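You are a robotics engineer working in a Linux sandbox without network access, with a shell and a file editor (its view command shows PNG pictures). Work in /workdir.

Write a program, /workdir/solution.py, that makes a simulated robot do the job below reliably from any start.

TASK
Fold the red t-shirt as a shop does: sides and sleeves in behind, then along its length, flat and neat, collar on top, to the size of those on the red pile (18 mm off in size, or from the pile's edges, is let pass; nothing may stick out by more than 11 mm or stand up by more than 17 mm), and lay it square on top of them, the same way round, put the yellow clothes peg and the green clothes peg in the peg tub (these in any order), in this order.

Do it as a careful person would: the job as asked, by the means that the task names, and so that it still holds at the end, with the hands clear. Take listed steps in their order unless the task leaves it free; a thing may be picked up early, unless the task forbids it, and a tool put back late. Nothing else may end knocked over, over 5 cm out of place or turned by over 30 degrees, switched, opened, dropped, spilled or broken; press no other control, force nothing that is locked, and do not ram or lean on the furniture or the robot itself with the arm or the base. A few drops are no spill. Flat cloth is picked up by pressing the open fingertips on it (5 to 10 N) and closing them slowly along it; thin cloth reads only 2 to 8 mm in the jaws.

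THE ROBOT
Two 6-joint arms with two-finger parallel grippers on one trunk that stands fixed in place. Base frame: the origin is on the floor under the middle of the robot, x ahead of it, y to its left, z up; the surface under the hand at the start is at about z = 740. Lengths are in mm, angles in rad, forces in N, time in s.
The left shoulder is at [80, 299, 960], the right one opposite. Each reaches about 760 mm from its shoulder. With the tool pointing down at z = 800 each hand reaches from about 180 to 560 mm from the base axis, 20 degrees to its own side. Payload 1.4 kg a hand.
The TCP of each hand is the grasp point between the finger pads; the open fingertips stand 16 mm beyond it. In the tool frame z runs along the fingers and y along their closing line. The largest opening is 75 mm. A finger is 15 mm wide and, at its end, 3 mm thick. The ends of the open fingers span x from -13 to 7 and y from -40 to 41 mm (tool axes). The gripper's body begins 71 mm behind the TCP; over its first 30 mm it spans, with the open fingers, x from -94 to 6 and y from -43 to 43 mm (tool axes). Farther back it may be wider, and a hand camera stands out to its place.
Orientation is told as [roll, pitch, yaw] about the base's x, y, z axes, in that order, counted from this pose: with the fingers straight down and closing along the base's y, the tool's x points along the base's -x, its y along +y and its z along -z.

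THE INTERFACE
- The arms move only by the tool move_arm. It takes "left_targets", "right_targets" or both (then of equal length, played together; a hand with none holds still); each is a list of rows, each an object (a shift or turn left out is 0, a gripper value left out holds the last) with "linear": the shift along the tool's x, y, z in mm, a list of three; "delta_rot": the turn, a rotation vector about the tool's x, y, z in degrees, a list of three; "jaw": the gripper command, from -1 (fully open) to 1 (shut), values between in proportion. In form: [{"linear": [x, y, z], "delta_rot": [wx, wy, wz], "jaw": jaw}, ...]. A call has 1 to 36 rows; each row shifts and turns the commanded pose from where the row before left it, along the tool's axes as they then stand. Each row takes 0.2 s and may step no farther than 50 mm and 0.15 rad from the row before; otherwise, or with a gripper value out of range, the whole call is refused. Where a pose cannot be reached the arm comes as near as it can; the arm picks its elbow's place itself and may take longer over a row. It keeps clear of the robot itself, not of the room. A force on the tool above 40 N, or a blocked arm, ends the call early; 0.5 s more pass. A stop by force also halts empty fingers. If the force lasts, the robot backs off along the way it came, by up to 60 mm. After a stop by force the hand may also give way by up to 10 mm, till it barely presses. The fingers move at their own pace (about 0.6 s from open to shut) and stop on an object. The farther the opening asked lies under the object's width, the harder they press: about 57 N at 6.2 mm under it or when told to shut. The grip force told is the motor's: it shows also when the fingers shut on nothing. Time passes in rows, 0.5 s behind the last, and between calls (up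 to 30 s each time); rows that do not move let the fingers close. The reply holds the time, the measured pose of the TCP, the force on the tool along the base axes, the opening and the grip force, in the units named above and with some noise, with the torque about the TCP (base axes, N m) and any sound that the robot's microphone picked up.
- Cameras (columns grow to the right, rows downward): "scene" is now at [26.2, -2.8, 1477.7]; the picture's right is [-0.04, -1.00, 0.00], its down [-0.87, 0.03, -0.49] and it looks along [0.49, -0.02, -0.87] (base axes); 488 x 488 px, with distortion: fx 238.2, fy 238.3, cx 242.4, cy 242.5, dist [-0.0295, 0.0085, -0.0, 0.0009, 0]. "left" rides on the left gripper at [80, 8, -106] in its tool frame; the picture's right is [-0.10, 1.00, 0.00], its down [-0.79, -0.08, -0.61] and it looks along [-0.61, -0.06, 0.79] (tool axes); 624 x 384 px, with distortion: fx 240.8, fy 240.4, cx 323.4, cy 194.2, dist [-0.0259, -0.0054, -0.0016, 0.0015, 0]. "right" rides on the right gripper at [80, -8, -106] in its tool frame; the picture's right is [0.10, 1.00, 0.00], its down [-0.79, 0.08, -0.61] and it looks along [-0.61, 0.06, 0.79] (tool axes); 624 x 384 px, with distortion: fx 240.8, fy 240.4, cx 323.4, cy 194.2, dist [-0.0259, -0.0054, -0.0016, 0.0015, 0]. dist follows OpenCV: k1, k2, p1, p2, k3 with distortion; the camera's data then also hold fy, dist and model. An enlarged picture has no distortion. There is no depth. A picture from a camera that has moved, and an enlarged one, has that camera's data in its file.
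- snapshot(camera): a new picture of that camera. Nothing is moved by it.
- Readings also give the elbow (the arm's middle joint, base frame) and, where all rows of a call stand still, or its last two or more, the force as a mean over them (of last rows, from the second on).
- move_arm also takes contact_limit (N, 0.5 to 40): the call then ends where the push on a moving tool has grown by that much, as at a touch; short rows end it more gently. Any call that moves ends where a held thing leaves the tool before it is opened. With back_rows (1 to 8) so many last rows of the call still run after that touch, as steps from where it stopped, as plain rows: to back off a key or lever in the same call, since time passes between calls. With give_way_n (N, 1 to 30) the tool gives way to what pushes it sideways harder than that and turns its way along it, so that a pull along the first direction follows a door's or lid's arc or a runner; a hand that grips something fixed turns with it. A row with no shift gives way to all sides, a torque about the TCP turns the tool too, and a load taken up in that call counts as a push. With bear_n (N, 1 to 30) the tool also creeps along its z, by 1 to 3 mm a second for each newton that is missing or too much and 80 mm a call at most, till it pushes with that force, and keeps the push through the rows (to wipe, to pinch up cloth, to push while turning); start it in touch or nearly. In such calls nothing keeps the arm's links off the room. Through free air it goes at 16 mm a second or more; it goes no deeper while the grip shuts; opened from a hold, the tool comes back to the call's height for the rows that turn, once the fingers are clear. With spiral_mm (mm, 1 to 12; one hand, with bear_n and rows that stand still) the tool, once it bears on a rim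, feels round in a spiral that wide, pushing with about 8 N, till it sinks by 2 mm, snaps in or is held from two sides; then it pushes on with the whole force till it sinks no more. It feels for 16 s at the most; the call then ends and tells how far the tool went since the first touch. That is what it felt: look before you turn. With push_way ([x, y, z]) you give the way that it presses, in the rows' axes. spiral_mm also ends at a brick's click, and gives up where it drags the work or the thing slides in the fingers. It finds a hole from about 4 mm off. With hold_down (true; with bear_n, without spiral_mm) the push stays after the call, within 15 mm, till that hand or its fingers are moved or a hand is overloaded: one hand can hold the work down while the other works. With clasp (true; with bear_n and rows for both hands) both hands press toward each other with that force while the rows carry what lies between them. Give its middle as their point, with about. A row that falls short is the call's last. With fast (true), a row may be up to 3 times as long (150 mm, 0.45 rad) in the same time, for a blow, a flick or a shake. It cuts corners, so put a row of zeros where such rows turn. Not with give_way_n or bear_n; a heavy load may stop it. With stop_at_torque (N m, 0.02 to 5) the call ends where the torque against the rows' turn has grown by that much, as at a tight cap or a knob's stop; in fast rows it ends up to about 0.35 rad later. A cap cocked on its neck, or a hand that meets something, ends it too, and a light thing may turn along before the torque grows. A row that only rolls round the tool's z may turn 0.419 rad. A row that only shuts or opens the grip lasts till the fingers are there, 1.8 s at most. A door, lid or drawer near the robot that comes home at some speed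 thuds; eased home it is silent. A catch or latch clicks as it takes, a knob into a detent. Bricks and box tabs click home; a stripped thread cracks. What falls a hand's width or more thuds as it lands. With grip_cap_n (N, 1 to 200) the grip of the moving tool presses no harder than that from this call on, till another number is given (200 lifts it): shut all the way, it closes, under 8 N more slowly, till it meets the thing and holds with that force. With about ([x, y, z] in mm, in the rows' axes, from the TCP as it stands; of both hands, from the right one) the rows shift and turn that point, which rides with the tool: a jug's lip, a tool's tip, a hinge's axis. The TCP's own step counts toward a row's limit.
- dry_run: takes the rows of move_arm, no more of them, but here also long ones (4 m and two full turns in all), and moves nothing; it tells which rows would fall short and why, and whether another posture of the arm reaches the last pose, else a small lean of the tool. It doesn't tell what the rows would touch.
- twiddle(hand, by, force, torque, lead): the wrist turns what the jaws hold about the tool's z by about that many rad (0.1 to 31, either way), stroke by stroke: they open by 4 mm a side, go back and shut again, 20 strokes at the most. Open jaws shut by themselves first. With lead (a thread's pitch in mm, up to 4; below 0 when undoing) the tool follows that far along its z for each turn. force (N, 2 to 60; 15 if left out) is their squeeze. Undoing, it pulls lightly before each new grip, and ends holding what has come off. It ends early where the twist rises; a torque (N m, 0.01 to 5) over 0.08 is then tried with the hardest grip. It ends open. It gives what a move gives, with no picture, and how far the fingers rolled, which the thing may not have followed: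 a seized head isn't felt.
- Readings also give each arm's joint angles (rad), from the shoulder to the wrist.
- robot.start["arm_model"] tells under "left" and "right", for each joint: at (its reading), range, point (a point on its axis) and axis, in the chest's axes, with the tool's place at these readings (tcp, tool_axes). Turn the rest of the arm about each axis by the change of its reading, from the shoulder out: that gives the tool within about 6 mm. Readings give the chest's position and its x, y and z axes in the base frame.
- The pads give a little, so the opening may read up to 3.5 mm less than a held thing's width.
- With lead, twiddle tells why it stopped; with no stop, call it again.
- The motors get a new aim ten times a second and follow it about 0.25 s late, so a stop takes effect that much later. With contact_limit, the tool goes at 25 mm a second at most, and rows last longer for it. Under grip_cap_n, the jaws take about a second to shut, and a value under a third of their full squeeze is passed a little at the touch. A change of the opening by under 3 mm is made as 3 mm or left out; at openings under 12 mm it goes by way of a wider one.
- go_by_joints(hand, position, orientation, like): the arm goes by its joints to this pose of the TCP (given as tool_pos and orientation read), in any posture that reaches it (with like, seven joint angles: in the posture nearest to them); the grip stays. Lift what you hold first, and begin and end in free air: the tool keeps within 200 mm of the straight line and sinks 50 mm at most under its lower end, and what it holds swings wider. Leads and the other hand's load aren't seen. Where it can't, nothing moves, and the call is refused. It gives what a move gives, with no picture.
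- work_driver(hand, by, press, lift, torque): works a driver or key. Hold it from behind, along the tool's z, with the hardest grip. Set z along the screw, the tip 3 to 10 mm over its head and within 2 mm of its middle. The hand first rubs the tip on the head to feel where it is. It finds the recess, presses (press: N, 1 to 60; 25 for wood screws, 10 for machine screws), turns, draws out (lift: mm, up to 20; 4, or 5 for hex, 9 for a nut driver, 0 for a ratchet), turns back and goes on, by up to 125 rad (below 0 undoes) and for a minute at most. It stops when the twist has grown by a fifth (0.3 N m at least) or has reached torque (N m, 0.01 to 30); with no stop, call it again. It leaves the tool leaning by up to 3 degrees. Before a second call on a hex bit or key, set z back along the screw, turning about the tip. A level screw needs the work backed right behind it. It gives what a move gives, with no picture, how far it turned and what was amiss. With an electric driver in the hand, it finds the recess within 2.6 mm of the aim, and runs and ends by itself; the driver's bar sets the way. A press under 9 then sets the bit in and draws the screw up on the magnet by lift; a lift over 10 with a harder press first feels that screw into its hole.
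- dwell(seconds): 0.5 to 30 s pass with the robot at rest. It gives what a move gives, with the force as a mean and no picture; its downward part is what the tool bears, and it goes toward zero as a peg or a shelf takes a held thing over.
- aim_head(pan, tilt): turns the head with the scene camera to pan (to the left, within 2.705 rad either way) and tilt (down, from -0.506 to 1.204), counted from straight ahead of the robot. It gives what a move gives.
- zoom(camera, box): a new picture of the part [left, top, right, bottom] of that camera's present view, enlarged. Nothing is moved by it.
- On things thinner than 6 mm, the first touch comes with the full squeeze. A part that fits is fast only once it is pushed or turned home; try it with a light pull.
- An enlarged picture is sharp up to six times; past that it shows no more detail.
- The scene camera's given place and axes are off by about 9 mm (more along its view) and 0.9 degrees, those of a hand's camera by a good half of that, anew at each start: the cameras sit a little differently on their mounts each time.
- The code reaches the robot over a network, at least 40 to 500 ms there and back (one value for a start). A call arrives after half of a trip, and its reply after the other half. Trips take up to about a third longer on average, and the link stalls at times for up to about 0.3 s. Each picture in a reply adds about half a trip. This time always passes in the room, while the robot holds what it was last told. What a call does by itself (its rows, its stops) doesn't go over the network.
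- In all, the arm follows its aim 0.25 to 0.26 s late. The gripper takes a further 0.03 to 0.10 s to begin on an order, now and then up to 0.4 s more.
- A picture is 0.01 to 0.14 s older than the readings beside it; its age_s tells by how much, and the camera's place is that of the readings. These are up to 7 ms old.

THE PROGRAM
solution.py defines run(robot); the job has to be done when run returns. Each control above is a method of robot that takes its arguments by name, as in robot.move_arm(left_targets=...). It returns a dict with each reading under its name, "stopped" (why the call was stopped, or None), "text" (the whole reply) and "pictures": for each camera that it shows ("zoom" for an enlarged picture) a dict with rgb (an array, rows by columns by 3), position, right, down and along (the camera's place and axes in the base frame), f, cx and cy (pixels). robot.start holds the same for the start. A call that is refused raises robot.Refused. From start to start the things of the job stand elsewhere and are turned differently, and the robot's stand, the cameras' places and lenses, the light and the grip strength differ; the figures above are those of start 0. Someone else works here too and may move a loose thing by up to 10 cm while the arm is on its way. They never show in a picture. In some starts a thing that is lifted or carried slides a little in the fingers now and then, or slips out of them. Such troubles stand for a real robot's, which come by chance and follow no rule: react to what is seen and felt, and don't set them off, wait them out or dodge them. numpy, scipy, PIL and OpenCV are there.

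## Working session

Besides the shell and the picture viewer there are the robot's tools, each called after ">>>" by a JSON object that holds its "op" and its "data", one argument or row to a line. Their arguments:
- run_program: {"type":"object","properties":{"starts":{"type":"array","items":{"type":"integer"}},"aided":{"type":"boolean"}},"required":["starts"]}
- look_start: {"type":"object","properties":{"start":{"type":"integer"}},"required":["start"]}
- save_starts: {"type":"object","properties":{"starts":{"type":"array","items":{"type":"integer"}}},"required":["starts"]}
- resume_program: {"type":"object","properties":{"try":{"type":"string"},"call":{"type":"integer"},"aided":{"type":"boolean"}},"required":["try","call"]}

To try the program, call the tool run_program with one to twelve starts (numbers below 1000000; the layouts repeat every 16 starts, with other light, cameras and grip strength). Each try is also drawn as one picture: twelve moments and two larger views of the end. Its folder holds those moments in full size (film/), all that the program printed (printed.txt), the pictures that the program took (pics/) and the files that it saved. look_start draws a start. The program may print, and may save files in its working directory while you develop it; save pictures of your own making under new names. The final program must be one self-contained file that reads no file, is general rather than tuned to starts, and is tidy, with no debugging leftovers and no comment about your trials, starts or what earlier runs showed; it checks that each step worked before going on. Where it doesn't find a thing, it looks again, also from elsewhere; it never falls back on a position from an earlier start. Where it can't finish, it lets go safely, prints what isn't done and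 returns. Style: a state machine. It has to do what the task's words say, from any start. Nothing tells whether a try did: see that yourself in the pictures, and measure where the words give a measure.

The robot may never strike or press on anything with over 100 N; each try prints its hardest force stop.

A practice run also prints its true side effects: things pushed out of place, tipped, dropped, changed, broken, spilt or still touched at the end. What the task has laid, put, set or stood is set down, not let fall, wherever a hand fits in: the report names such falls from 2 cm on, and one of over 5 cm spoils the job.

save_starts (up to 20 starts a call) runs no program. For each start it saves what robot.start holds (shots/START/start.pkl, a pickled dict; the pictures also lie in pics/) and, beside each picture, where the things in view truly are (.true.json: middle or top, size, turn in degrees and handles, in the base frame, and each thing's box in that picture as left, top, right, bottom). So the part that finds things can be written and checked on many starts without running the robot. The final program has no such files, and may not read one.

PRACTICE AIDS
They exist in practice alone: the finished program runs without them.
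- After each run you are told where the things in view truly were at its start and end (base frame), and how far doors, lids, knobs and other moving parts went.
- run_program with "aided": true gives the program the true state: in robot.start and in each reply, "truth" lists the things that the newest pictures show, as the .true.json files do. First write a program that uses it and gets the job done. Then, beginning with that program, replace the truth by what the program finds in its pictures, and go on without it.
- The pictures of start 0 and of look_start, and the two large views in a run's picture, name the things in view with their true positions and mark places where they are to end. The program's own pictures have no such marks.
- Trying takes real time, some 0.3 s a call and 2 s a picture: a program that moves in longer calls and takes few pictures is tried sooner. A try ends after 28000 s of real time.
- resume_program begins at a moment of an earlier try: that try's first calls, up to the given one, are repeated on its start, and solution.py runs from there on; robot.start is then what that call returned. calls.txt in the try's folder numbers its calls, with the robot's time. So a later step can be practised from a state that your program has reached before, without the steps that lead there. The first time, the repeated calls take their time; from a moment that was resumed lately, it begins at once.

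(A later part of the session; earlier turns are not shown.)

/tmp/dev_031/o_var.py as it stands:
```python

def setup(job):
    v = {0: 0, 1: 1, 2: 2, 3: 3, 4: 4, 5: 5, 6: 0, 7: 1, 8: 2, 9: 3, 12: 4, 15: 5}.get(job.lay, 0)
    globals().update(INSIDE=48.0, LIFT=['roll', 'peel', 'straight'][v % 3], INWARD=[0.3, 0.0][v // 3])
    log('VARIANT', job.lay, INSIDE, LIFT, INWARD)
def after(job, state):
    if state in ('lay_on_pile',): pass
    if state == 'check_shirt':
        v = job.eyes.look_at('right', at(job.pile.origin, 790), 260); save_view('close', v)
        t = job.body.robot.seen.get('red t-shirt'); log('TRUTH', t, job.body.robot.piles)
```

```bash
cd /workdir; cat dev/f2_see.py; cat dev/o_var.py; grep -c . solution.py; tail -5 solution.py
```

```text
# ---------------------------------------------------------------- finding things

TUB, PEG, PILE = (135.0, 100.0), (80.0, 23.0), (244.0, 215.0)
TUB_FLOOR, TUB_RIM, PILE_TOP = TABLE + 4, TABLE + 40, TABLE + 41
PEGS = ("green", "yellow")
GRID, CELL = Frame((120, -950), 0), 1.5
COLOURS = {
    "yellow": lambda r, g, b: (b < 0.58 * g) & (g > 0.6 * r) & (g < 1.05 * r) & (r > 45),
    "print": lambda r, g, b: (b < 0.68 * g) & (g > 0.6 * r) & (g < 1.05 * r) & (r > 45),
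    "green": lambda r, g, b: (g > 1.12 * r + 2) & (g > 1.1 * b) & (g > 30),
    "blue": lambda r, g, b: (b > 1.35 * r) & (b > 1.1 * g) & (b > 30),
}

# A shirt of the pile from above, about its middle: the collar end, the print and the lettering.
PILE_MARKS = Outline([
    np.array([[60, 103], [80, 105], [89, 100], [94, 91], [110, 91], [114, 25], [110, 24], [108, -26], [116, -46],
              [106, -56], [103, -89], [100, -95], [93, -95], [88, -105], [60, -106]], float),
    np.array([[-3, 44.5], [-82.5, 40], [-83.5, -37.5], [-2.5, -35]]),
    np.array([[-95.5, 60], [-125, 60], [-125, -54], [-96, -54]]),
], lambda u, v: (u > 62) | ((u < 0) & (u > -98)))
PILE_PRINT = np.array([-43.0, 3.0])
PILE_LEVEL, LOAD_LEVEL = PILE_TOP - 9, PILE_TOP + 26   # the print of its top shirt, and of one more laid on it


def rim(frame, size):
    """Points round a rectangle centred on a frame."""
    return Outline([frame.world(rectangle(*size))]).points[::6]


def table_plan(view, z):
    return view.plan(GRID, np.arange(0, 750, CELL), np.arange(0, 1550, CELL), z)


def contours(mask):
    """The outlines of a mask's patches on the table plan, the largest first."""
    lines, links = cv2.findContours(mask.astype(np.uint8), cv2.RETR_CCOMP, cv2.CHAIN_APPROX_NONE)
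    outer = [line for i, line in enumerate(lines) if links[0, i, 3] < 0]
    return [GRID.world(line[:, 0, ::-1] * CELL) for line in sorted(outer, key=cv2.contourArea, reverse=True)[:12]]


def patches(view, colour, z):
    """The patches of a colour on the level z: the frame, size and outline of each, and the share of red round it.

    What lies outside the picture counts as red.
    """
    plan = table_plan(view, z)
    red = is_red(plan) | ~plan.any(axis=2)
    mask = cv2.morphologyEx(COLOURS[colour](*channels(plan)).astype(np.uint8), cv2.MORPH_CLOSE,
                            cv2.getStructuringElement(cv2.MORPH_ELLIPSE, (9, 9)))
    for points in contours(cv2.morphologyEx(mask, cv2.MORPH_OPEN, np.ones((3, 3)))):
        centre, size, angle = cv2.minAreaRect(points.astype(np.float32))
        frame, size = Frame(centre, np.radians(angle) + (size[1] > size[0]) * np.pi / 2), np.sort(size)[::-1] + CELL
        around = np.clip(GRID.local(rim(frame, size + 16)) / CELL, 0, np.array(red.shape) - 1).astype(int)
        yield frame, size, red[tuple(around.T)].mean(), points


def find_peg(view, colour):
    """The place of a peg, with u along it, or None."""
    for frame, (length, width), red, points in patches(view, colour, TABLE + 9):
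        steep = np.linalg.norm(frame.origin - view.place[:2]) < 2.5 * (view.place[2] - TABLE)
        if steep and 58 < length < 108 and 12 < width < 44 and (colour != "yellow" or red < 0.35):
            moments = cv2.moments(points.astype(np.float32))
            return Frame(frame.origin, np.arctan2(2 * moments["mu11"], moments["mu20"] - moments["mu02"]) / 2)
    return None


def find_tub(view):
    """The place of the tub, with u along it, or None. The sides away from the camera show the bare rim."""
    for frame, size, _, _ in patches(view, "blue", TUB_RIM):
        for turned, extents in ((0, size), (np.pi / 2, size[::-1])):
            box, extra = Frame(frame.origin, frame.angle + turned), extents - TUB
            camera = box.local(view.place)
            wall = np.maximum(np.abs(camera) - np.divide(TUB, 2), 0) * 40 / (view.place[2] - TABLE)
            if (extra > -14).all() and (extra < wall + 12).all():
                return Frame(box.world(-np.sign(camera) * np.clip(extra, 0, wall) / 2), box.angle)
    return None


def find_prints(view, z):
    """The outlines of the shirts' square prints on the level z."""
    return [points for _, size, red, points in patches(view, "print", z) if size[0] < 110 and size[1] > 62 and red > 0.5]


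def fit_pattern(view, outline, guess, reach=80, turns=0.6, z=CLOTH):
    """The frame, near a guess, in which the cloth's edges lie on an outline; and the share of that which is seen."""
    cell, centre = 3.0, outline.points.mean(axis=0)
    half = int(np.linalg.norm(outline.points - centre, axis=1).max() / cell) + 6
    span = np.arange(-half - int(reach / cell), half + int(reach / cell) + 1) * cell
    plan = view.plan(Frame(guess.world(centre), 0), span, span, z)
    red = is_red(plan)
    signs = (red * 1.0 - (~red & (plan[..., 0] > 90))).astype(np.float32)
    best = (-np.inf, guess)
    for angle in guess.angle + np.arange(-turns, turns + 0.01, 0.04):
        weights = np.zeros((2 * half + 1,) * 2, np.float32)
        for gap in (-12, -8, -4, 4, 8, 12):
            cells = np.round(Frame((0, 0), angle).world(outline.points - centre + gap * outline.normals) / cell)
            weights[tuple(cells.astype(int).T + half)] = np.sign(gap)
        _, score, _, (col, row) = cv2.minMaxLoc(cv2.matchTemplate(signs, weights, cv2.TM_CCORR))
        middle = guess.world(centre) + span[[row + half, col + half]]
        best = max(best, (score / np.abs(weights).sum(), Frame(middle - Frame((0, 0), angle).world(centre), angle)),
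                   key=lambda fit: fit[0])
    frame, pixels = best[1], red_edges(view.rgb)
    if len(pixels) < 30:
        return frame, 0.0
    edges = view.onto(pixels, z)
    tree, marks, normals = cKDTree(edges), outline.points[::3], outline.normals[::3]
    for scale in (4, 3, 3, 2, 2, 2):
        gap, nearest = tree.query(frame.world(marks))
        errors = dot(frame.local(edges[nearest]) - marks, normals)
        slopes = np.c_[normals, marks[:, 0] * normals[:, 1] - marks[:, 1] * normals[:, 0]]
        weighted = slopes.T / ((1.5 * scale) ** 2 + gap ** 2) * (gap < 5 * scale)
        change = np.linalg.solve(weighted @ slopes + 1e-6 * np.eye(3), weighted @ errors)
        frame = Frame(frame.world(change[:2]), frame.angle + change[2])
    return frame, float(np.mean(gap < 5))


def find_flat_shirt(view):
    """The place of the spread shirt (origin in the middle of the hem, u toward the collar), or None."""
    cell, reach = 6.0, 60
    xs, ys = np.arange(-100, 1100, cell), np.arange(-1000, 700, cell)
    red = is_red(view.plan(Frame((0, 0), 0), xs, ys, CLOTH)).astype(np.float32)
    best = (0.0, None)
    for angle in np.radians(np.arange(-180, 180, 4)):
        shape = np.zeros((2 * reach + 1,) * 2, np.float32)
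        corners = Frame((0, 0), angle).world(SHIRT - [250, 0]) / cell + reach
        cv2.fillPoly(shape, [np.round(corners[:, ::-1]).astype(np.int32)], 1.0)
        weights = 1.5 * shape - 0.5 * cv2.dilate(shape, np.ones((9, 9)))
        _, score, _, (col, row) = cv2.minMaxLoc(cv2.matchTemplate(red, weights, cv2.TM_CCORR))
        middle = np.array([xs[row + reach], ys[col + reach]])
        best = max(best, (score / shape.sum(), Frame(middle - 250 * heading(angle), angle)), key=lambda b: b[0])
    return best[1] if best[0] > 0.7 else None


def find_pile(view, shirt):
    """The place of the pile's top shirt (origin in its middle, u toward the collar), or None."""
    for mark in find_prints(view, PILE_LEVEL):
        if abs(shirt.local(mark.mean(axis=0))[1]) > 130:
            frame, share = fit_pattern(view, PILE_MARKS, Frame(mark.mean(axis=0) - PILE_PRINT, 0), 60, 0.8, PILE_LEVEL)
            log('pile share', round(share, 2))  # DEV
            if share > 0.6:
                return frame
    return None


def find_load(view, pile):
    """The outline, in the pile's terms, of the print of the shirt that was laid on it, or None."""
    for mark in find_prints(view, LOAD_LEVEL):
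        if room(pile, PILE, mark.mean(axis=0)) < 0:
            return Outline([cv2.approxPolyDP(pile.local(mark).astype(np.float32), 1.6, True)[:, 0]])
    return None


def find_loaded_pile(view, load, guess):
    """The place of the pile, by the print of the shirt that was laid on it, or None."""
    frame, share = fit_pattern(view, load, guess, 90, 0.5, LOAD_LEVEL)
    log('load share', round(share, 2))  # DEV
    return frame if share > 0.7 else None


def cloth_outline(view, z, pile=None):
    """Points round the largest red patch on the level z, leaving out the pile if its place is given."""
    red = is_red(table_plan(view, z)).astype(np.uint8)
    if pile is not None:
        box = [at(corner, level) for corner in pile.world(rectangle(*np.add(PILE, 12))) for level in (TABLE, PILE_TOP)]
        cells = np.round(GRID.local(view.onto(view.project(box), z)) / CELL).astype(np.int32)
        cv2.fillConvexPoly(red, cv2.convexHull(cells[:, ::-1].copy()), 0)
    red = cv2.morphologyEx(red, cv2.MORPH_OPEN, np.ones((3, 3)))
    found = contours(cv2.morphologyEx(red, cv2.MORPH_CLOSE, np.ones((3, 3))))
    if not found:
        raise Trouble("the shirt is not in view")
    return found[0]


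def border(points, start, end, sign):
    """The straight line v = offset + slope * u along one side of an outline, between two values of u."""
    us = np.arange(start, end, 6.0)
    near = np.abs(points[:, 0] - us[:, None]) < 3
    seen = near.any(axis=1)
    if seen.sum() < 5:
        raise Trouble("an edge of the shirt is not in view")
    us, vs = us[seen], sign * np.where(near, sign * points[:, 1], -np.inf).max(axis=1)[seen]
    weights = np.ones(len(us))
    for _ in range(10):
        slope, offset = np.polyfit(us, vs, 1, w=weights)
        weights = (1 + ((vs - offset - slope * us) / 3) ** 2) ** -0.5
    return np.array([offset, slope])


class Strip:
    """The shirt with its sides folded in. Its frame lies in the middle of the hem, with u toward the collar."""

    def __init__(self, outline, guess):
        left, right = (border(guess.local(outline), 30, 440, sign) for sign in SIGNS)
        offset, slope = (left + right) / 2
        frame = guess.place(Frame((0, offset), np.arctan(slope)))
        self.frame = frame.place(Frame((border(frame.local(outline)[:, ::-1], -85, 85, -1)[0], 0), 0))
        self.outline = self.frame.local(outline)
        self.length = self.outline[:, 0].max()
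        self.widths = np.array([(left - right) @ [1, u] for u in (30, 440)])

    def edges(self, u):
        """The v of the left and the right edge."""
        return np.array([border(self.outline, u - 45, u + 45, sign) @ [1, u] for sign in SIGNS])

ORDER = [4, 5, 9, 8, 12, 2, 0, 1, 3, 6, 13, 15, 7, 10, 11, 14]
def setup(job):
    k = ORDER.index(job.lay) if job.lay in ORDER else 0
    v = dict(DIPS=[(28, 28), (28, 0)][k % 2], RETURN_FORCE=13.0, FETCH_FORCE=13.0)
    globals().update(v)
    log('VARIANT', job.lay, *v.values())
def top(job, name):
    t = job.body.robot.seen.get('red t-shirt'); log('TOP', name, t and t['top_z'])
    P = job.body.robot.piles.get(True)
    if t and P:
        F = Frame(P['centre'], np.radians(P['yaw'] + 90)); f = lambda p: np.r_[F.local(np.array(p)), p[2]].round().astype(int).tolist()
        log('REL', name, 'centre', f(t['centre']), 'corners', [f(p) for p in t['corners']], 'own', [f(p) for p in t['own_corners']])
def side(job, name):
    try:
        yaw = job.pile.angle - np.pi / 2
        job.body.travel({'left': (at(job.pile.world([0, 190]), 850), attitude(yaw + 0.15, 1.15))})
        save_view(name, job.eyes.hand_view('left'))
    except Barred as e: log('side barred', e)
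_check = Job.check_shirt
def check_shirt(job):
    try: _check(job)
    finally:
        top(job, 'laid'); side(job, 'side1'); job.park(['left'])
Job.check_shirt = check_shirt
def after(job, state):
    if state == 'return_pile':
        v = job.eyes.look_at('right', at(job.pile.origin, 790), 260); save_view('close', v); top(job, 'end')
1532
        top(job, 'laid'); side(job, 'side1'); job.park(['left'])
Job.check_shirt = check_shirt
def after(job, state):
    if state == 'return_pile':
        v = job.eyes.look_at('right', at(job.pile.origin, 790), 260); save_view('close', v); top(job, 'end')
```

>>> {"op": "run_program", "data": {
  "starts": [100,85,86,92,93,96,99,98,88,79,97,91],
  "aided": true
}}

```text
start 100: the program ran to its end; ended at 397 s after 280 calls; force stops 0; side effects: none; picture: runs/036_start100/film.png
truly, at the start (base frame, mm): red t-shirt middle [494.0, -295.0, 742.0], its own corners (two of the hem, then the upper outer ends) [[234.0, -113.0, 742.0], [234.0, -477.0, 743.0], [621.0, -569.0, 743.0], [621.0, -21.0, 743.0]], the middle of its top edge [718.0, -295.0, 742.0], 100% lying open; yellow clothes peg middle [322.0, 144.0, 748.0], turned -77.0 degrees; tub top [485.0, 90.0, 744.0], turned -90.0 degrees; green clothes peg middle [310.0, 54.0, 748.0], turned -146.0 degrees; peg tub middle [485.0, 90.0, 760.0], turned -90.0 degrees
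truly, at the end (base frame, mm): red t-shirt middle [364.0, -720.0, 795.0], its own corners (two of the hem, then the upper outer ends) [[450.0, -698.0, 784.0], [470.0, -761.0, 793.0], [408.0, -692.0, 809.0], [407.0, -782.0, 804.0]], the middle of its top edge [480.0, -725.0, 789.0], 25% lying open; yellow clothes peg middle [468.0, 93.0, 752.0], turned -87.0 degrees; tub top [486.0, 91.0, 744.0], turned -89.0 degrees; green clothes peg middle [502.0, 89.0, 752.0], turned 93.0 degrees; folded red t-shirt middle [373.0, -724.0, 771.0], turned -95.0 degrees; folded red t-shirt middle [373.0, -725.0, 750.0], turned -95.0 degrees; peg tub middle [486.0, 91.0, 760.0], turned -89.0 degrees
t 397.0 undone []

start 85: the program ran to its end; ended at 445 s after 309 calls; force stops 0; side effects: ts pile was pushed out of place; picture: runs/036_start85/film.png
truly, at the start (base frame, mm): red t-shirt middle [524.0, -289.0, 742.0], its own corners (two of the hem, then the upper outer ends) [[270.0, -99.0, 742.0], [259.0, -464.0, 743.0], [642.0, -567.0, 743.0], [659.0, -19.0, 742.0]], the middle of its top edge [748.0, -296.0, 742.0], 100% lying open; yellow clothes peg middle [337.0, 168.0, 748.0], turned -113.0 degrees; tub top [535.0, 90.0, 744.0], turned -90.0 degrees; green clothes peg middle [391.0, 12.0, 748.0], turned 108.0 degrees; peg tub middle [535.0, 90.0, 760.0], turned -90.0 degrees
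truly, at the end (base frame, mm): red t-shirt middle [304.0, -595.0, 795.0], its own corners (two of the hem, then the upper outer ends) [[424.0, -641.0, 796.0], [361.0, -691.0, 792.0], [351.0, -637.0, 796.0], [301.0, -652.0, 808.0]], the middle of its top edge [393.0, -675.0, 787.0], 27% lying open; yellow clothes peg middle [517.0, 90.0, 752.0], turned -89.0 degrees; tub top [535.0, 90.0, 744.0], turned -90.0 degrees; green clothes peg middle [553.0, 89.0, 752.0], turned -94.0 degrees; folded red t-shirt middle [313.0, -592.0, 771.0], turned -132.0 degrees; folded red t-shirt middle [309.0, -594.0, 750.0], turned -133.0 degrees; peg tub middle [535.0, 90.0, 760.0], turned -90.0 degrees
clear_lane: stopped in row 6 (left hand): the held thing left the tool; the commanded pose is now the measured one
return_pile: the pile is not to be seen
t 444.7 undone []

start 86: the program ran to its end; ended at 327 s after 259 calls; force stops 0; side effects: none; picture: runs/036_start86/film.png
truly, at the start (base frame, mm): red t-shirt middle [444.0, -245.0, 742.0], its own corners (two of the hem, then the upper outer ends) [[184.0, -63.0, 742.0], [184.0, -427.0, 743.0], [571.0, -520.0, 743.0], [571.0, 29.0, 743.0]], the middle of its top edge [668.0, -245.0, 742.0], 100% lying open; yellow clothes peg middle [217.0, 217.0, 748.0], turned -1.0 degrees; tub top [435.0, 140.0, 744.0], turned -90.0 degrees; green clothes peg middle [281.0, 74.0, 748.0], turned 4.0 degrees; peg tub middle [435.0, 140.0, 760.0], turned -90.0 degrees
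truly, at the end (base frame, mm): red t-shirt middle [430.0, -680.0, 794.0], its own corners (two of the hem, then the upper outer ends) [[565.0, -655.0, 789.0], [550.0, -726.0, 795.0], [492.0, -678.0, 789.0], [454.0, -719.0, 799.0]], the middle of its top edge [543.0, -672.0, 797.0], 28% lying open; yellow clothes peg middle [415.0, 134.0, 752.0], turned -93.0 degrees; tub top [437.0, 137.0, 744.0], turned -93.0 degrees; green clothes peg middle [450.0, 136.0, 752.0], turned -91.0 degrees; peg tub middle [437.0, 137.0, 760.0], turned -93.0 degrees; folded red t-shirt middle [440.0, -670.0, 771.0], turned -89.0 degrees; folded red t-shirt middle [440.0, -676.0, 750.0], turned -89.0 degrees
t 326.9 undone []

start 92: the program ran to its end; ended at 334 s after 281 calls; force stops 0; side effects: ts pile was pushed out of place; picture: runs/036_start92/film.png
truly, at the start (base frame, mm): red t-shirt middle [544.0, -195.0, 742.0], its own corners (two of the hem, then the upper outer ends) [[284.0, -13.0, 742.0], [284.0, -377.0, 743.0], [671.0, -470.0, 743.0], [671.0, 79.0, 743.0]], the middle of its top edge [768.0, -195.0, 742.0], 100% lying open; yellow clothes peg middle [299.0, 234.0, 748.0], turned 112.0 degrees; tub top [486.0, 226.0, 744.0], turned 57.0 degrees; green clothes peg middle [440.0, 34.0, 748.0], turned 178.0 degrees; peg tub middle [486.0, 226.0, 760.0], turned 57.0 degrees
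truly, at the end (base frame, mm): red t-shirt middle [339.0, -323.0, 795.0], its own corners (two of the hem, then the upper outer ends) [[445.0, -298.0, 790.0], [458.0, -363.0, 786.0], [393.0, -313.0, 793.0], [384.0, -368.0, 811.0]], the middle of its top edge [453.0, -335.0, 785.0], 25% lying open; yellow clothes peg middle [459.0, 229.0, 752.0], turned -124.0 degrees; tub top [484.0, 228.0, 744.0], turned 58.0 degrees; green clothes peg middle [495.0, 215.0, 752.0], turned -125.0 degrees; peg tub middle [484.0, 228.0, 760.0], turned 58.0 degrees; folded red t-shirt middle [347.0, -326.0, 771.0], turned -88.0 degrees; folded red t-shirt middle [346.0, -334.0, 750.0], turned -91.0 degrees
return_pile: the pile is not back in its place
return_pile: the pile is not back in its place
t 333.7 undone ['pile']

start 93: the program ran to its end; ended at 351 s after 297 calls; force stops 2, the hardest at 44 N; side effects: none; picture: runs/036_start93/film.png
truly, at the start (base frame, mm): red t-shirt middle [494.0, -245.0, 742.0], its own corners (two of the hem, then the upper outer ends) [[234.0, -63.0, 742.0], [234.0, -427.0, 743.0], [621.0, -520.0, 743.0], [621.0, 29.0, 743.0]], the middle of its top edge [718.0, -245.0, 742.0], 100% lying open; yellow clothes peg middle [330.0, 168.0, 748.0], turned -107.0 degrees; tub top [485.0, 140.0, 744.0], turned -90.0 degrees; green clothes peg middle [379.0, 36.0, 748.0], turned -4.0 degrees; peg tub middle [485.0, 140.0, 760.0], turned -90.0 degrees
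truly, at the end (base frame, mm): red t-shirt middle [362.0, -592.0, 798.0], its own corners (two of the hem, then the upper outer ends) [[474.0, -584.0, 788.0], [465.0, -658.0, 786.0], [409.0, -611.0, 805.0], [413.0, -636.0, 811.0]], the middle of its top edge [471.0, -633.0, 783.0], 25% lying open; yellow clothes peg middle [463.0, 144.0, 752.0], turned -91.0 degrees; tub top [484.0, 139.0, 744.0], turned -92.0 degrees; green clothes peg middle [499.0, 136.0, 752.0], turned -91.0 degrees; folded red t-shirt middle [364.0, -591.0, 771.0], turned -102.0 degrees; folded red t-shirt middle [362.0, -604.0, 750.0], turned -103.0 degrees; peg tub middle [484.0, 139.0, 760.0], turned -92.0 degrees
return_pile: stopped in row 6 (right hand): the force on the tool passed its limit at 40 N (the readings are from after the stop); the commanded pose is now the me
return_pile: stopped in row 7 (right hand): the force on the tool passed its limit at 44 N (the readings are from after the stop); the commanded pose is now the me
t 350.6 undone ['pile']

start 96: the program ran to its end; ended at 367 s after 264 calls; force stops 0; side effects: none; picture: runs/036_start96/film.png
truly, at the start (base frame, mm): red t-shirt middle [457.0, -104.0, 742.0], its own corners (two of the hem, then the upper outer ends) [[197.0, 78.0, 742.0], [197.0, -286.0, 743.0], [584.0, -378.0, 742.0], [584.0, 170.0, 742.0]], the middle of its top edge [681.0, -104.0, 742.0], 100% lying open; yellow clothes peg middle [304.0, 363.0, 748.0], turned 162.0 degrees; tub top [435.0, 290.0, 744.0], turned -90.0 degrees; green clothes peg middle [339.0, 225.0, 748.0], turned -67.0 degrees; peg tub middle [435.0, 290.0, 760.0], turned -90.0 degrees
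truly, at the end (base frame, mm): red t-shirt middle [350.0, -517.0, 794.0], its own corners (two of the hem, then the upper outer ends) [[455.0, -491.0, 785.0], [455.0, -549.0, 789.0], [417.0, -550.0, 795.0], [381.0, -572.0, 805.0]], the middle of its top edge [466.0, -504.0, 787.0], 27% lying open; yellow clothes peg middle [408.0, 281.0, 752.0], turned 87.0 degrees; tub top [429.0, 289.0, 744.0], turned -91.0 degrees; green clothes peg middle [442.0, 290.0, 752.0], turned -91.0 degrees; folded red t-shirt middle [359.0, -514.0, 771.0], turned -95.0 degrees; folded red t-shirt middle [357.0, -526.0, 750.0], turned -97.0 degrees; peg tub middle [429.0, 289.0, 760.0], turned -91.0 degrees
t 366.8 undone []

start 99: the program ran to its end; ended at 539 s after 384 calls; force stops 0; side effects: none; picture: runs/036_start99/film.png
truly, at the start (base frame, mm): red t-shirt middle [494.0, -245.0, 742.0], its own corners (two of the hem, then the upper outer ends) [[234.0, -63.0, 742.0], [234.0, -427.0, 743.0], [621.0, -520.0, 743.0], [621.0, 29.0, 743.0]], the middle of its top edge [718.0, -245.0, 742.0], 100% lying open; yellow clothes peg middle [335.0, 137.0, 748.0], turned -81.0 degrees; tub top [485.0, 140.0, 744.0], turned -90.0 degrees; green clothes peg middle [342.0, 43.0, 748.0], turned -178.0 degrees; peg tub middle [485.0, 140.0, 760.0], turned -90.0 degrees; folded red t-shirt middle [403.0, -647.0, 771.0], turned -89.0 degrees
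truly, at the end (base frame, mm): red t-shirt middle [349.0, -638.0, 794.0], its own corners (two of the hem, then the upper outer ends) [[464.0, -605.0, 794.0], [454.0, -676.0, 788.0], [409.0, -659.0, 799.0], [382.0, -669.0, 800.0]], the middle of its top edge [466.0, -629.0, 789.0], 28% lying open; yellow clothes peg middle [474.0, 141.0, 752.0], turned -90.0 degrees; tub top [490.0, 140.0, 744.0], turned -90.0 degrees; green clothes peg middle [502.0, 139.0, 752.0], turned 90.0 degrees; folded red t-shirt middle [358.0, -641.0, 771.0], turned -93.0 degrees; folded red t-shirt middle [355.0, -650.0, 750.0], turned -95.0 degrees; peg tub middle [490.0, 140.0, 760.0], turned -90.0 degrees
return_pile: the pile is not back in its place
return_pile: the pile is not back in its place
t 538.5 undone ['pile']

start 98: the program ran to its end; ended at 382 s after 297 calls; force stops 2, the hardest at 40 N; side effects: none; picture: runs/036_start98/film.png
truly, at the start (base frame, mm): red t-shirt middle [507.0, -250.0, 742.0], its own corners (two of the hem, then the upper outer ends) [[242.0, -75.0, 742.0], [253.0, -439.0, 743.0], [641.0, -521.0, 742.0], [626.0, 28.0, 742.0]], the middle of its top edge [731.0, -244.0, 742.0], 100% lying open; yellow clothes peg middle [382.0, 193.0, 748.0], turned 110.0 degrees; tub top [485.0, 140.0, 744.0], turned -90.0 degrees; green clothes peg middle [364.0, -13.0, 748.0], turned -179.0 degrees; peg tub middle [485.0, 140.0, 760.0], turned -90.0 degrees
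truly, at the end (base frame, mm): red t-shirt middle [416.0, -678.0, 795.0], its own corners (two of the hem, then the upper outer ends) [[521.0, -657.0, 787.0], [527.0, -736.0, 788.0], [466.0, -712.0, 790.0], [449.0, -732.0, 810.0]], the middle of its top edge [520.0, -691.0, 785.0], 25% lying open; yellow clothes peg middle [463.0, 141.0, 752.0], turned 88.0 degrees; tub top [484.0, 139.0, 744.0], turned -91.0 degrees; green clothes peg middle [500.0, 141.0, 752.0], turned 90.0 degrees; folded red t-shirt middle [427.0, -671.0, 771.0], turned -99.0 degrees; peg tub middle [484.0, 139.0, 760.0], turned -91.0 degrees; folded red t-shirt middle [423.0, -685.0, 750.0], turned -100.0 degrees
return_pile: stopped in row 4 (right hand): the force on the tool passed its limit at 40 N (the readings are from after the stop); the commanded pose is now the me
return_pile: stopped in row 8 (right hand): the force on the tool passed its limit at 40 N (the readings are from after the stop); the commanded pose is now the me
t 382.4 undone ['pile']

start 88: the program ran to its end; ended at 335 s after 286 calls; force stops 0; side effects: none; picture: runs/036_start88/film.png
truly, at the start (base frame, mm): red t-shirt middle [494.0, -95.0, 742.0], its own corners (two of the hem, then the upper outer ends) [[234.0, 87.0, 742.0], [234.0, -277.0, 743.0], [621.0, -370.0, 743.0], [621.0, 179.0, 743.0]], the middle of its top edge [718.0, -95.0, 742.0], 100% lying open; yellow clothes peg middle [362.0, 314.0, 748.0], turned 3.0 degrees; tub top [485.0, 290.0, 744.0], turned -90.0 degrees; green clothes peg middle [265.0, 125.0, 748.0], turned 168.0 degrees; peg tub middle [485.0, 290.0, 760.0], turned -90.0 degrees; folded red t-shirt middle [361.0, -420.0, 771.0], turned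 -88.0 degrees; folded red t-shirt middle [359.0, -427.0, 750.0], turned -91.0 degrees
truly, at the end (base frame, mm): red t-shirt middle [349.0, -409.0, 795.0], its own corners (two of the hem, then the upper outer ends) [[439.0, -389.0, 789.0], [446.0, -424.0, 796.0], [394.0, -383.0, 803.0], [388.0, -448.0, 797.0]], the middle of its top edge [461.0, -412.0, 783.0], 28% lying open; yellow clothes peg middle [471.0, 288.0, 752.0], turned 90.0 degrees; tub top [491.0, 290.0, 744.0], turned -89.0 degrees; green clothes peg middle [503.0, 286.0, 752.0], turned 89.0 degrees; folded red t-shirt middle [355.0, -409.0, 771.0], turned -92.0 degrees; folded red t-shirt middle [355.0, -419.0, 750.0], turned -93.0 degrees; peg tub middle [491.0, 290.0, 760.0], turned -89.0 degrees
t 334.8 undone []

start 79: the program ran to its end; ended at 387 s after 268 calls; force stops 0; side effects: none; picture: runs/036_start79/film.png
truly, at the start (base frame, mm): red t-shirt middle [515.0, -94.0, 742.0], its own corners (two of the hem, then the upper outer ends) [[259.0, 93.0, 742.0], [252.0, -272.0, 743.0], [637.0, -371.0, 742.0], [647.0, 178.0, 742.0]], the middle of its top edge [739.0, -98.0, 742.0], 100% lying open; yellow clothes peg middle [366.0, 388.0, 748.0], turned -112.0 degrees; tub top [485.0, 290.0, 744.0], turned -90.0 degrees; green clothes peg middle [297.0, 273.0, 748.0], turned 60.0 degrees; peg tub middle [485.0, 290.0, 760.0], turned -90.0 degrees
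truly, at the end (base frame, mm): red t-shirt middle [359.0, -478.0, 795.0], its own corners (two of the hem, then the upper outer ends) [[473.0, -429.0, 791.0], [465.0, -499.0, 788.0], [407.0, -478.0, 795.0], [405.0, -511.0, 803.0]], the middle of its top edge [476.0, -481.0, 783.0], 26% lying open; yellow clothes peg middle [468.0, 294.0, 752.0], turned -89.0 degrees; tub top [489.0, 291.0, 744.0], turned -90.0 degrees; green clothes peg middle [503.0, 288.0, 752.0], turned 90.0 degrees; folded red t-shirt middle [361.0, -484.0, 771.0], turned -92.0 degrees; folded red t-shirt middle [363.0, -492.0, 750.0], turned -92.0 degrees; peg tub middle [489.0, 291.0, 760.0], turned -90.0 degrees
t 386.9 undone []

start 97: the program ran to its end; ended at 301 s after 259 calls; force stops 0; side effects: none; picture: runs/036_start97/film.png
truly, at the start (base frame, mm): red t-shirt middle [448.0, -185.0, 742.0], its own corners (two of the hem, then the upper outer ends) [[186.0, -6.0, 742.0], [191.0, -371.0, 743.0], [579.0, -457.0, 742.0], [571.0, 91.0, 742.0]], the middle of its top edge [672.0, -182.0, 742.0], 100% lying open; yellow clothes peg middle [345.0, 145.0, 748.0], turned -109.0 degrees; tub top [435.0, 190.0, 744.0], turned -90.0 degrees; green clothes peg middle [238.0, 128.0, 748.0], turned 124.0 degrees; peg tub middle [435.0, 190.0, 760.0], turned -90.0 degrees
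truly, at the end (base frame, mm): red t-shirt middle [352.0, -588.0, 794.0], its own corners (two of the hem, then the upper outer ends) [[483.0, -541.0, 792.0], [466.0, -622.0, 791.0], [399.0, -565.0, 789.0], [374.0, -643.0, 803.0]], the middle of its top edge [466.0, -584.0, 796.0], 27% lying open; yellow clothes peg middle [421.0, 196.0, 752.0], turned -91.0 degrees; tub top [442.0, 191.0, 744.0], turned -91.0 degrees; green clothes peg middle [463.0, 194.0, 752.0], turned 90.0 degrees; folded red t-shirt middle [364.0, -577.0, 771.0], turned -89.0 degrees; folded red t-shirt middle [363.0, -585.0, 750.0], turned -90.0 degrees; peg tub middle [442.0, 191.0, 760.0], turned -91.0 degrees
t 301.3 undone []

start 91: the program ran to its end; ended at 409 s after 295 calls; force stops 2, the hardest at 43 N; side effects: ts pile was pushed out of place; picture: runs/036_start91/film.png
truly, at the start (base frame, mm): red t-shirt middle [494.0, -245.0, 742.0], its own corners (two of the hem, then the upper outer ends) [[234.0, -63.0, 742.0], [234.0, -427.0, 743.0], [621.0, -520.0, 743.0], [621.0, 29.0, 743.0]], the middle of its top edge [718.0, -245.0, 742.0], 100% lying open; yellow clothes peg middle [349.0, 176.0, 748.0], turned -128.0 degrees; tub top [485.0, 140.0, 744.0], turned -90.0 degrees; green clothes peg middle [269.0, 12.0, 748.0], turned 141.0 degrees; peg tub middle [485.0, 140.0, 760.0], turned -90.0 degrees
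truly, at the end (base frame, mm): red t-shirt middle [370.0, -606.0, 795.0], its own corners (two of the hem, then the upper outer ends) [[473.0, -602.0, 786.0], [466.0, -632.0, 794.0], [430.0, -616.0, 804.0], [401.0, -661.0, 812.0]], the middle of its top edge [486.0, -612.0, 784.0], 26% lying open; yellow clothes peg middle [466.0, 145.0, 752.0], turned -93.0 degrees; tub top [488.0, 139.0, 744.0], turned -91.0 degrees; green clothes peg middle [499.0, 133.0, 752.0], turned 89.0 degrees; folded red t-shirt middle [377.0, -599.0, 771.0], turned -92.0 degrees; folded red t-shirt middle [373.0, -608.0, 750.0], turned -93.0 degrees; peg tub middle [488.0, 139.0, 760.0], turned -91.0 degrees
return_pile: stopped in row 7 (right hand): the force on the tool passed its limit at 40 N (the readings are from after the stop); the commanded pose is now the me
return_pile: stopped in row 7 (right hand): the force on the tool passed its limit at 43 N (the readings are from after the stop); the commanded pose is now the me
t 408.5 undone ['pile']
```

```bash
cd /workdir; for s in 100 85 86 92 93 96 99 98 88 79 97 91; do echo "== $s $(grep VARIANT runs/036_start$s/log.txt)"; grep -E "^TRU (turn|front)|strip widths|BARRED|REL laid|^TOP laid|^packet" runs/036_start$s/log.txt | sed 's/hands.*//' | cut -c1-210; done
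```

```text
== 100 VARIANT 4 ABCB
TRU turn0A own [[0, -115, 141], [-4, -86, 2], [367, 30, 4], [379, -112, 26]] neck [462, -123, 103] top 214.0 
TRU turn1B own [[-2, -114, 144], [-9, -73, 2], [371, 23, 2], [383, -101, 38]] neck [463, -120, 115] top 216.0 
TRU turn2C own [[-4, -115, 140], [-13, -68, 1], [381, -9, 2], [384, -97, 39]] neck [465, -111, 116] top 214.0 
TRU turn3B own [[-4, -115, 142], [-10, -68, 2], [369, 30, 3], [384, -102, 37]] neck [465, -117, 114] top 215.0 
TRU front own [[-10, 57, 2], [-9, -57, 2], [364, 53, 1], [380, -66, 12]] neck [462, 12, 4] top 33.0 
strip widths [188.5 201.5] length 489.15746620491365 edges [  96.9 -100.4]
packet [-134.7 -104.3] [132.9 110.5] [267.6 214.8] print [-37.7  11.6]
TOP laid 818.0
REL laid centre [-9, 9, 795] corners [[109, -65, 810], [109, 105, 801], [-109, 107, 799], [-114, -92, 807]] own [[74, 38, 783], [99, -23, 793], [33, 40, 809], [38, -49, 804]]
== 85 VARIANT 5 BCAB
TRU turn0B own [[2, -112, 142], [18, -50, -6], [402, 21, 3], [391, -103, 42]] neck [486, -112, 110] top 211.0 
TRU turn1C own [[3, -111, 140], [15, -48, -7], [386, 55, 4], [395, -101, 46]] neck [486, -111, 116] top 217.0 
TRU turn2A own [[0, -107, 140], [17, -58, -5], [401, 53, 5], [391, -101, 39]] neck [483, -112, 107] top 208.0 
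TRU turn3B own [[6, -113, 142], [16, -47, -8], [399, 25, 4], [396, -104, 42]] neck [488, -109, 110] top 211.0 
TRU front own [[2, 54, 4], [19, -30, -4], [403, 40, 1], [393, -49, 16]] neck [486, 17, 2] top 28.0 
strip widths [206.9 193.9] length 504.4072278916481 edges [  96.5 -102.1]
packet [-127.6 -112. ] [136.2 111.3] [263.8 223.3] print [-29.7  -4.8]
TOP laid 819.0
REL laid centre [-5, -1, 795] corners [[111, -100, 792], [107, 103, 799], [-105, 93, 809], [-111, -90, 794]] own [[114, 48, 796], [102, -32, 792], [59, 0, 797], [32, -44, 809]]
== 86 VARIANT 6 CABB
TRU turn0C own [[1, -108, 140], [16, -21, 2], [404, 12, 3], [393, -101, 35]] neck [481, -114, 109] top 206.0 
TRU turn1A own [[1, -110, 141], [10, -24, 2], [404, 26, 4], [393, -105, 34]] neck [481, -112, 108] top 205.0 
TRU turn2B own [[3, -110, 140], [18, -17, 2], [405, 13, 3], [397, -104, 44]] neck [484, -113, 118] top 216.0 
TRU turn3B own [[2, -110, 141], [19, -14, 2], [407, 9, 3], [395, -113, 38]] neck [483, -116, 113] top 211.0 
TRU front own [[3, 46, 2], [19, -5, 2], [406, 20, 1], [389, -51, 15]] neck [484, 9, 13] top 29.0 
strip widths [195.8 220. ] length 507.196243851216 edges [ 104.6 -105.4]
packet [-128.4 -118.2] [137.6 115.7] [266.  233.9] print [-54.3  12.9]
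TOP laid 822.0
REL laid centre [-9, 0, 794] corners [[68, -111, 796], [135, 69, 788], [-105, 110, 811], [-112, -97, 804]] own [[124, 29, 787], [112, -43, 795], [52, 4, 789], [15, -38, 799]]
== 92 VARIANT 12 ABCB
TRU turn0A own [[4, -111, 135], [-2, -31, 1], [377, 66, 4], [397, -99, 45]] neck [475, -104, 103] top 208.0 
TRU turn1B own [[5, -109, 133], [1, -27, 1], [386, 39, 4], [397, -103, 47]] neck [478, -105, 105] top 210.0 
TRU turn2C own [[4, -109, 131], [0, -31, 1], [379, 47, 3], [397, -99, 44]] neck [476, -104, 102] top 208.0 
TRU turn3B own [[5, -109, 130], [1, -25, 1], [380, 40, 5], [399, -105, 45]] neck [478, -103, 102] top 209.0 
TRU front own [[3, 36, 2], [2, -22, 1], [386, 53, 1], [399, -46, 16]] neck [480, 1, 5] top 26.0 
strip widths [200.1 181.5] length 490.3342558037185 edges [ 93.3 -95.7]
packet [-127.5 -101. ] [126.3 110.2] [253.8 211.2] print [-35.9   2.4]
TOP laid 821.0
REL laid centre [-8, 3, 795] corners [[104, -91, 802], [108, 98, 790], [-108, 106, 800], [-113, -85, 811]] own [[99, 25, 790], [110, -41, 786], [46, 11, 793], [36, -43, 811]]
== 93 VARIANT 13 BCAB
TRU turn0B own [[3, -109, 135], [2, -38, 2], [398, 11, 3], [397, -105, 46]] neck [477, -120, 106] top 209.0 
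TRU turn1C own [[5, -110, 138], [6, -49, 2], [405, 5, 5], [403, -100, 63]] neck [480, -116, 124] top 227.0 
TRU turn2A own [[1, -109, 136], [-2, -53, 2], [396, 16, 3], [397, -102, 42]] neck [475, -128, 103] top 206.0 
TRU turn3B own [[0, -110, 139], [-3, -39, 2], [399, 9, 6], [394, -96, 42]] neck [473, -125, 99] top 203.0 
TRU front own [[5, 49, 3], [1, -29, 1], [405, 26, 1], [397, -44, 17]] neck [479, 4, 2] top 27.0 
strip widths [203.2 185. ] length 487.94361159385807 edges [ 95.2 -98.9]
packet [-133.7 -106.1] [128.1 111.4] [261.8 217.5] print [-23.5   3. ]
TOP laid 828.0
REL laid centre [-2, 6, 798] corners [[115, -88, 793], [122, 97, 790], [-93, 108, 801], [-101, -82, 819]] own [[105, 41, 788], [113, -34, 786], [48, 0, 805], [57, -24, 812]]
== 96 VARIANT 0 CABB
TRU turn0C own [[6, -111, 144], [20, -49, 2], [407, 32, 6], [389, -96, 32]] neck [485, -111, 117] top 206.0 
TRU turn1A own [[6, -116, 145], [16, -44, 2], [409, 33, 6], [385, -103, 26]] neck [484, -109, 111] top 202.0 
TRU turn2B own [[8, -114, 146], [17, -40, 2], [407, 20, 4], [390, -96, 36]] neck [490, -120, 123] top 211.0 
TRU turn3B own [[10, -113, 143], [24, -37, 2], [410, 10, 4], [393, -104, 36]] neck [492, -119, 125] top 213.0 
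TRU front own [[10, 51, 2], [26, -31, 1], [415, 23, 1], [397, -55, 15]] neck [495, 27, 2] top 25.0 
strip widths [202.7 204.7] length 489.93309718705456 edges [ 103.2 -104.8]
packet [-125.2 -118.9] [123.1 112.5] [248.3 231.4] print [-38.9  10.6]
TOP laid 815.0
REL laid centre [-10, 0, 794] corners [[114, -84, 801], [92, 113, 786], [-120, 91, 804], [-109, -107, 800]] own [[92, 40, 785], [99, -19, 789], [62, -24, 795], [28, -50, 805]]
== 99 VARIANT 3 ABCB
TRU turn0A own [[-1, -103, 145], [9, -25, 2], [393, 37, 1], [387, -100, 45]] neck [479, -112, 115] top 212.0 
TRU turn1B own [[3, -106, 148], [15, -24, 2], [390, 22, 2], [392, -100, 52]] neck [484, -106, 124] top 220.0 
TRU turn2C own [[2, -104, 144], [12, -29, 2], [394, 19, 3], [390, -96, 46]] neck [483, -109, 117] top 213.0 
TRU turn3B own [[2, -105, 147], [14, -23, 2], [393, 21, 2], [390, -100, 49]] neck [482, -106, 120] top 217.0 
TRU front own [[2, 55, 2], [16, -16, 1], [391, 25, 1], [388, -45, 15]] neck [483, 15, 2] top 24.0 
strip widths [196.9 206.7] length 489.9436688348131 edges [ 101.5 -102.4]
packet [-127.6 -107.2] [127.8 118.8] [255.4 226. ] print [-36.8  16.1]
TOP laid 819.0
REL laid centre [-10, 7, 794] corners [[109, -87, 804], [96, 119, 785], [-107, 108, 805], [-110, -93, 802]] own [[104, 48, 794], [99, -23, 788], [52, -10, 799], [27, -22, 801]]
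== 98 VARIANT 2 BCAB
TRU turn0B own [[4, -106, 140], [6, -25, 2], [395, 21, 2], [391, -98, 40]] neck [481, -102, 113] top 209.0 
TRU turn1C own [[2, -105, 139], [6, -32, 2], [398, 22, 4], [388, -100, 38]] neck [479, -109, 108] top 206.0 
TRU turn2A own [[3, -107, 140], [4, -41, 2], [392, 52, 6], [388, -103, 39]] neck [480, -107, 110] top 207.0 
TRU turn3B own [[4, -105, 138], [6, -30, 2], [397, 17, 3], [390, -96, 43]] neck [482, -108, 114] top 211.0 
TRU front own [[4, 43, 2], [6, -24, 1], [398, 23, 1], [393, -52, 12]] neck [481, 14, 3] top 25.0 
strip widths [198.4 187.3] length 489.5591446872349 edges [ 95.9 -97. ]
packet [-121.4 -107.9] [121.1 110.2] [242.6 218. ] print [-40.    0.4]
TOP laid 818.0
REL laid centre [-9, 0, 795] corners [[105, -77, 802], [95, 106, 804], [-117, 98, 806], [-113, -99, 797]] own [[90, 39, 787], [110, -37, 788], [46, -24, 790], [33, -47, 811]]
== 88 VARIANT 8 CABB
TRU turn0C own [[4, -113, 143], [11, -58, 2], [384, 50, 3], [395, -102, 44]] neck [478, -124, 111] top 206.0 
TRU turn1A own [[3, -114, 147], [6, -47, 2], [394, 37, 3], [392, -97, 41]] neck [477, -129, 105] top 206.0 
TRU turn2B own [[2, -114, 144], [10, -26, 2], [393, 31, 3], [392, -104, 38]] neck [477, -128, 104] top 204.0 
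TRU turn3B own [[4, -116, 146], [11, -29, 2], [396, 29, 1], [394, -100, 45]] neck [479, -131, 110] top 206.0 
TRU front own [[2, 54, 2], [13, -26, 1], [397, 45, 1], [394, -49, 9]] neck [480, 12, 2] top 23.0 
strip widths [199.3 208.9] length 487.565601435491 edges [ 101.6 -102.7]
packet [-124.5 -111.5] [121.4 109.7] [245.8 221.2] print [-30.6   3.3]
TOP laid 819.0
REL laid centre [-7, 2, 795] corners [[111, -99, 795], [105, 103, 782], [-103, 104, 808], [-116, -100, 802]] own [[83, 26, 789], [91, -8, 796], [38, 31, 803], [34, -34, 797]]
== 79 VARIANT 15 ABCB
TRU turn0A own [[1, -113, 143], [-1, -44, 2], [384, 49, 4], [393, -103, 38]] neck [477, -123, 93] top 204.0 
TRU turn1B own [[3, -115, 142], [9, -28, 2], [387, 33, 3], [395, -106, 43]] neck [480, -130, 98] top 205.0 
TRU turn2C own [[0, -114, 143], [4, -27, 2], [384, 34, 8], [390, -105, 34]] neck [475, -131, 88] top 204.0 
TRU turn3B own [[1, -115, 143], [1, -30, 2], [390, 24, 6], [393, -103, 43]] neck [478, -115, 98] top 205.0 
TRU front own [[0, 56, 2], [5, -23, 1], [392, 35, 1], [396, -45, 19]] neck [480, 0, 2] top 26.0 
strip widths [208.7 188.8] length 486.6662996526303 edges [  98.2 -101.8]
packet [-130.3 -110.1] [130.8 119. ] [261.1 229.1] print [-27.2   8.4]
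TOP laid 818.0
REL laid centre [-3, 9, 795] corners [[124, -72, 803], [103, 119, 791], [-104, 114, 809], [-105, -92, 797]] own [[110, 60, 791], [104, -8, 788], [45, 11, 795], [44, -22, 803]]
== 97 VARIANT 1 BCAB
TRU turn0B own [[0, -113, 144], [9, -29, 2], [381, 44, 2], [389, -94, 49]] neck [481, -111, 127] top 220.0 
TRU turn1C own [[-2, -113, 142], [5, -34, 2], [381, 27, 3], [386, -95, 35]] neck [477, -114, 112] top 206.0 
TRU turn2A own [[-1, -117, 145], [0, -44, 2], [388, 44, 5], [386, -100, 37]] neck [479, -111, 113] top 207.0 
TRU turn3B own [[0, -113, 143], [10, -26, 2], [385, 31, 3], [388, -97, 39]] neck [480, -116, 116] top 210.0 
TRU front own [[-2, 56, 2], [10, -19, 1], [387, 38, 1], [384, -57, 11]] neck [479, 14, 2] top 27.0 
strip widths [201.2 198.8] length 491.4369731653081 edges [100.4 -99.1]
packet [-128.9 -123.3] [127.8 109.1] [256.8 232.4] print [-46.8   2.8]
TOP laid 820.0
REL laid centre [-12, -3, 794] corners [[99, -103, 791], [121, 85, 791], [-107, 95, 811], [-124, -87, 809]] own [[119, 42, 792], [102, -37, 792], [35, 19, 789], [10, -59, 803]]
== 91 VARIANT 11 CABB
TRU turn0C own [[1, -107, 140], [5, -26, 2], [394, 20, 6], [388, -105, 40]] neck [479, -120, 109] top 208.0 
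TRU turn1A own [[0, -108, 137], [5, -36, 2], [395, 42, 5], [387, -108, 37]] neck [478, -115, 107] top 206.0 
TRU turn2B own [[2, -108, 139], [8, -20, 2], [393, 20, 5], [391, -100, 41]] neck [479, -111, 110] top 209.0 
TRU turn3B own [[1, -107, 138], [6, -25, 2], [401, 16, 5], [388, -109, 36]] neck [478, -121, 105] top 204.0 
TRU front own [[3, 51, 2], [10, -22, 1], [405, 32, 1], [390, -54, 12]] neck [482, 11, 2] top 27.0 
strip widths [197.5 193. ] length 487.94597036253805 edges [ 97.7 -98. ]
packet [-127.6 -102.9] [132.  110.9] [259.6 213.8] print [-31.9   8.9]
TOP laid 819.0
REL laid centre [-8, 1, 795] corners [[105, -96, 797], [110, 100, 781], [-105, 113, 802], [-118, -83, 803]] own [[96, 12, 786], [90, -18, 794], [54, -5, 804], [27, -52, 812]]
```

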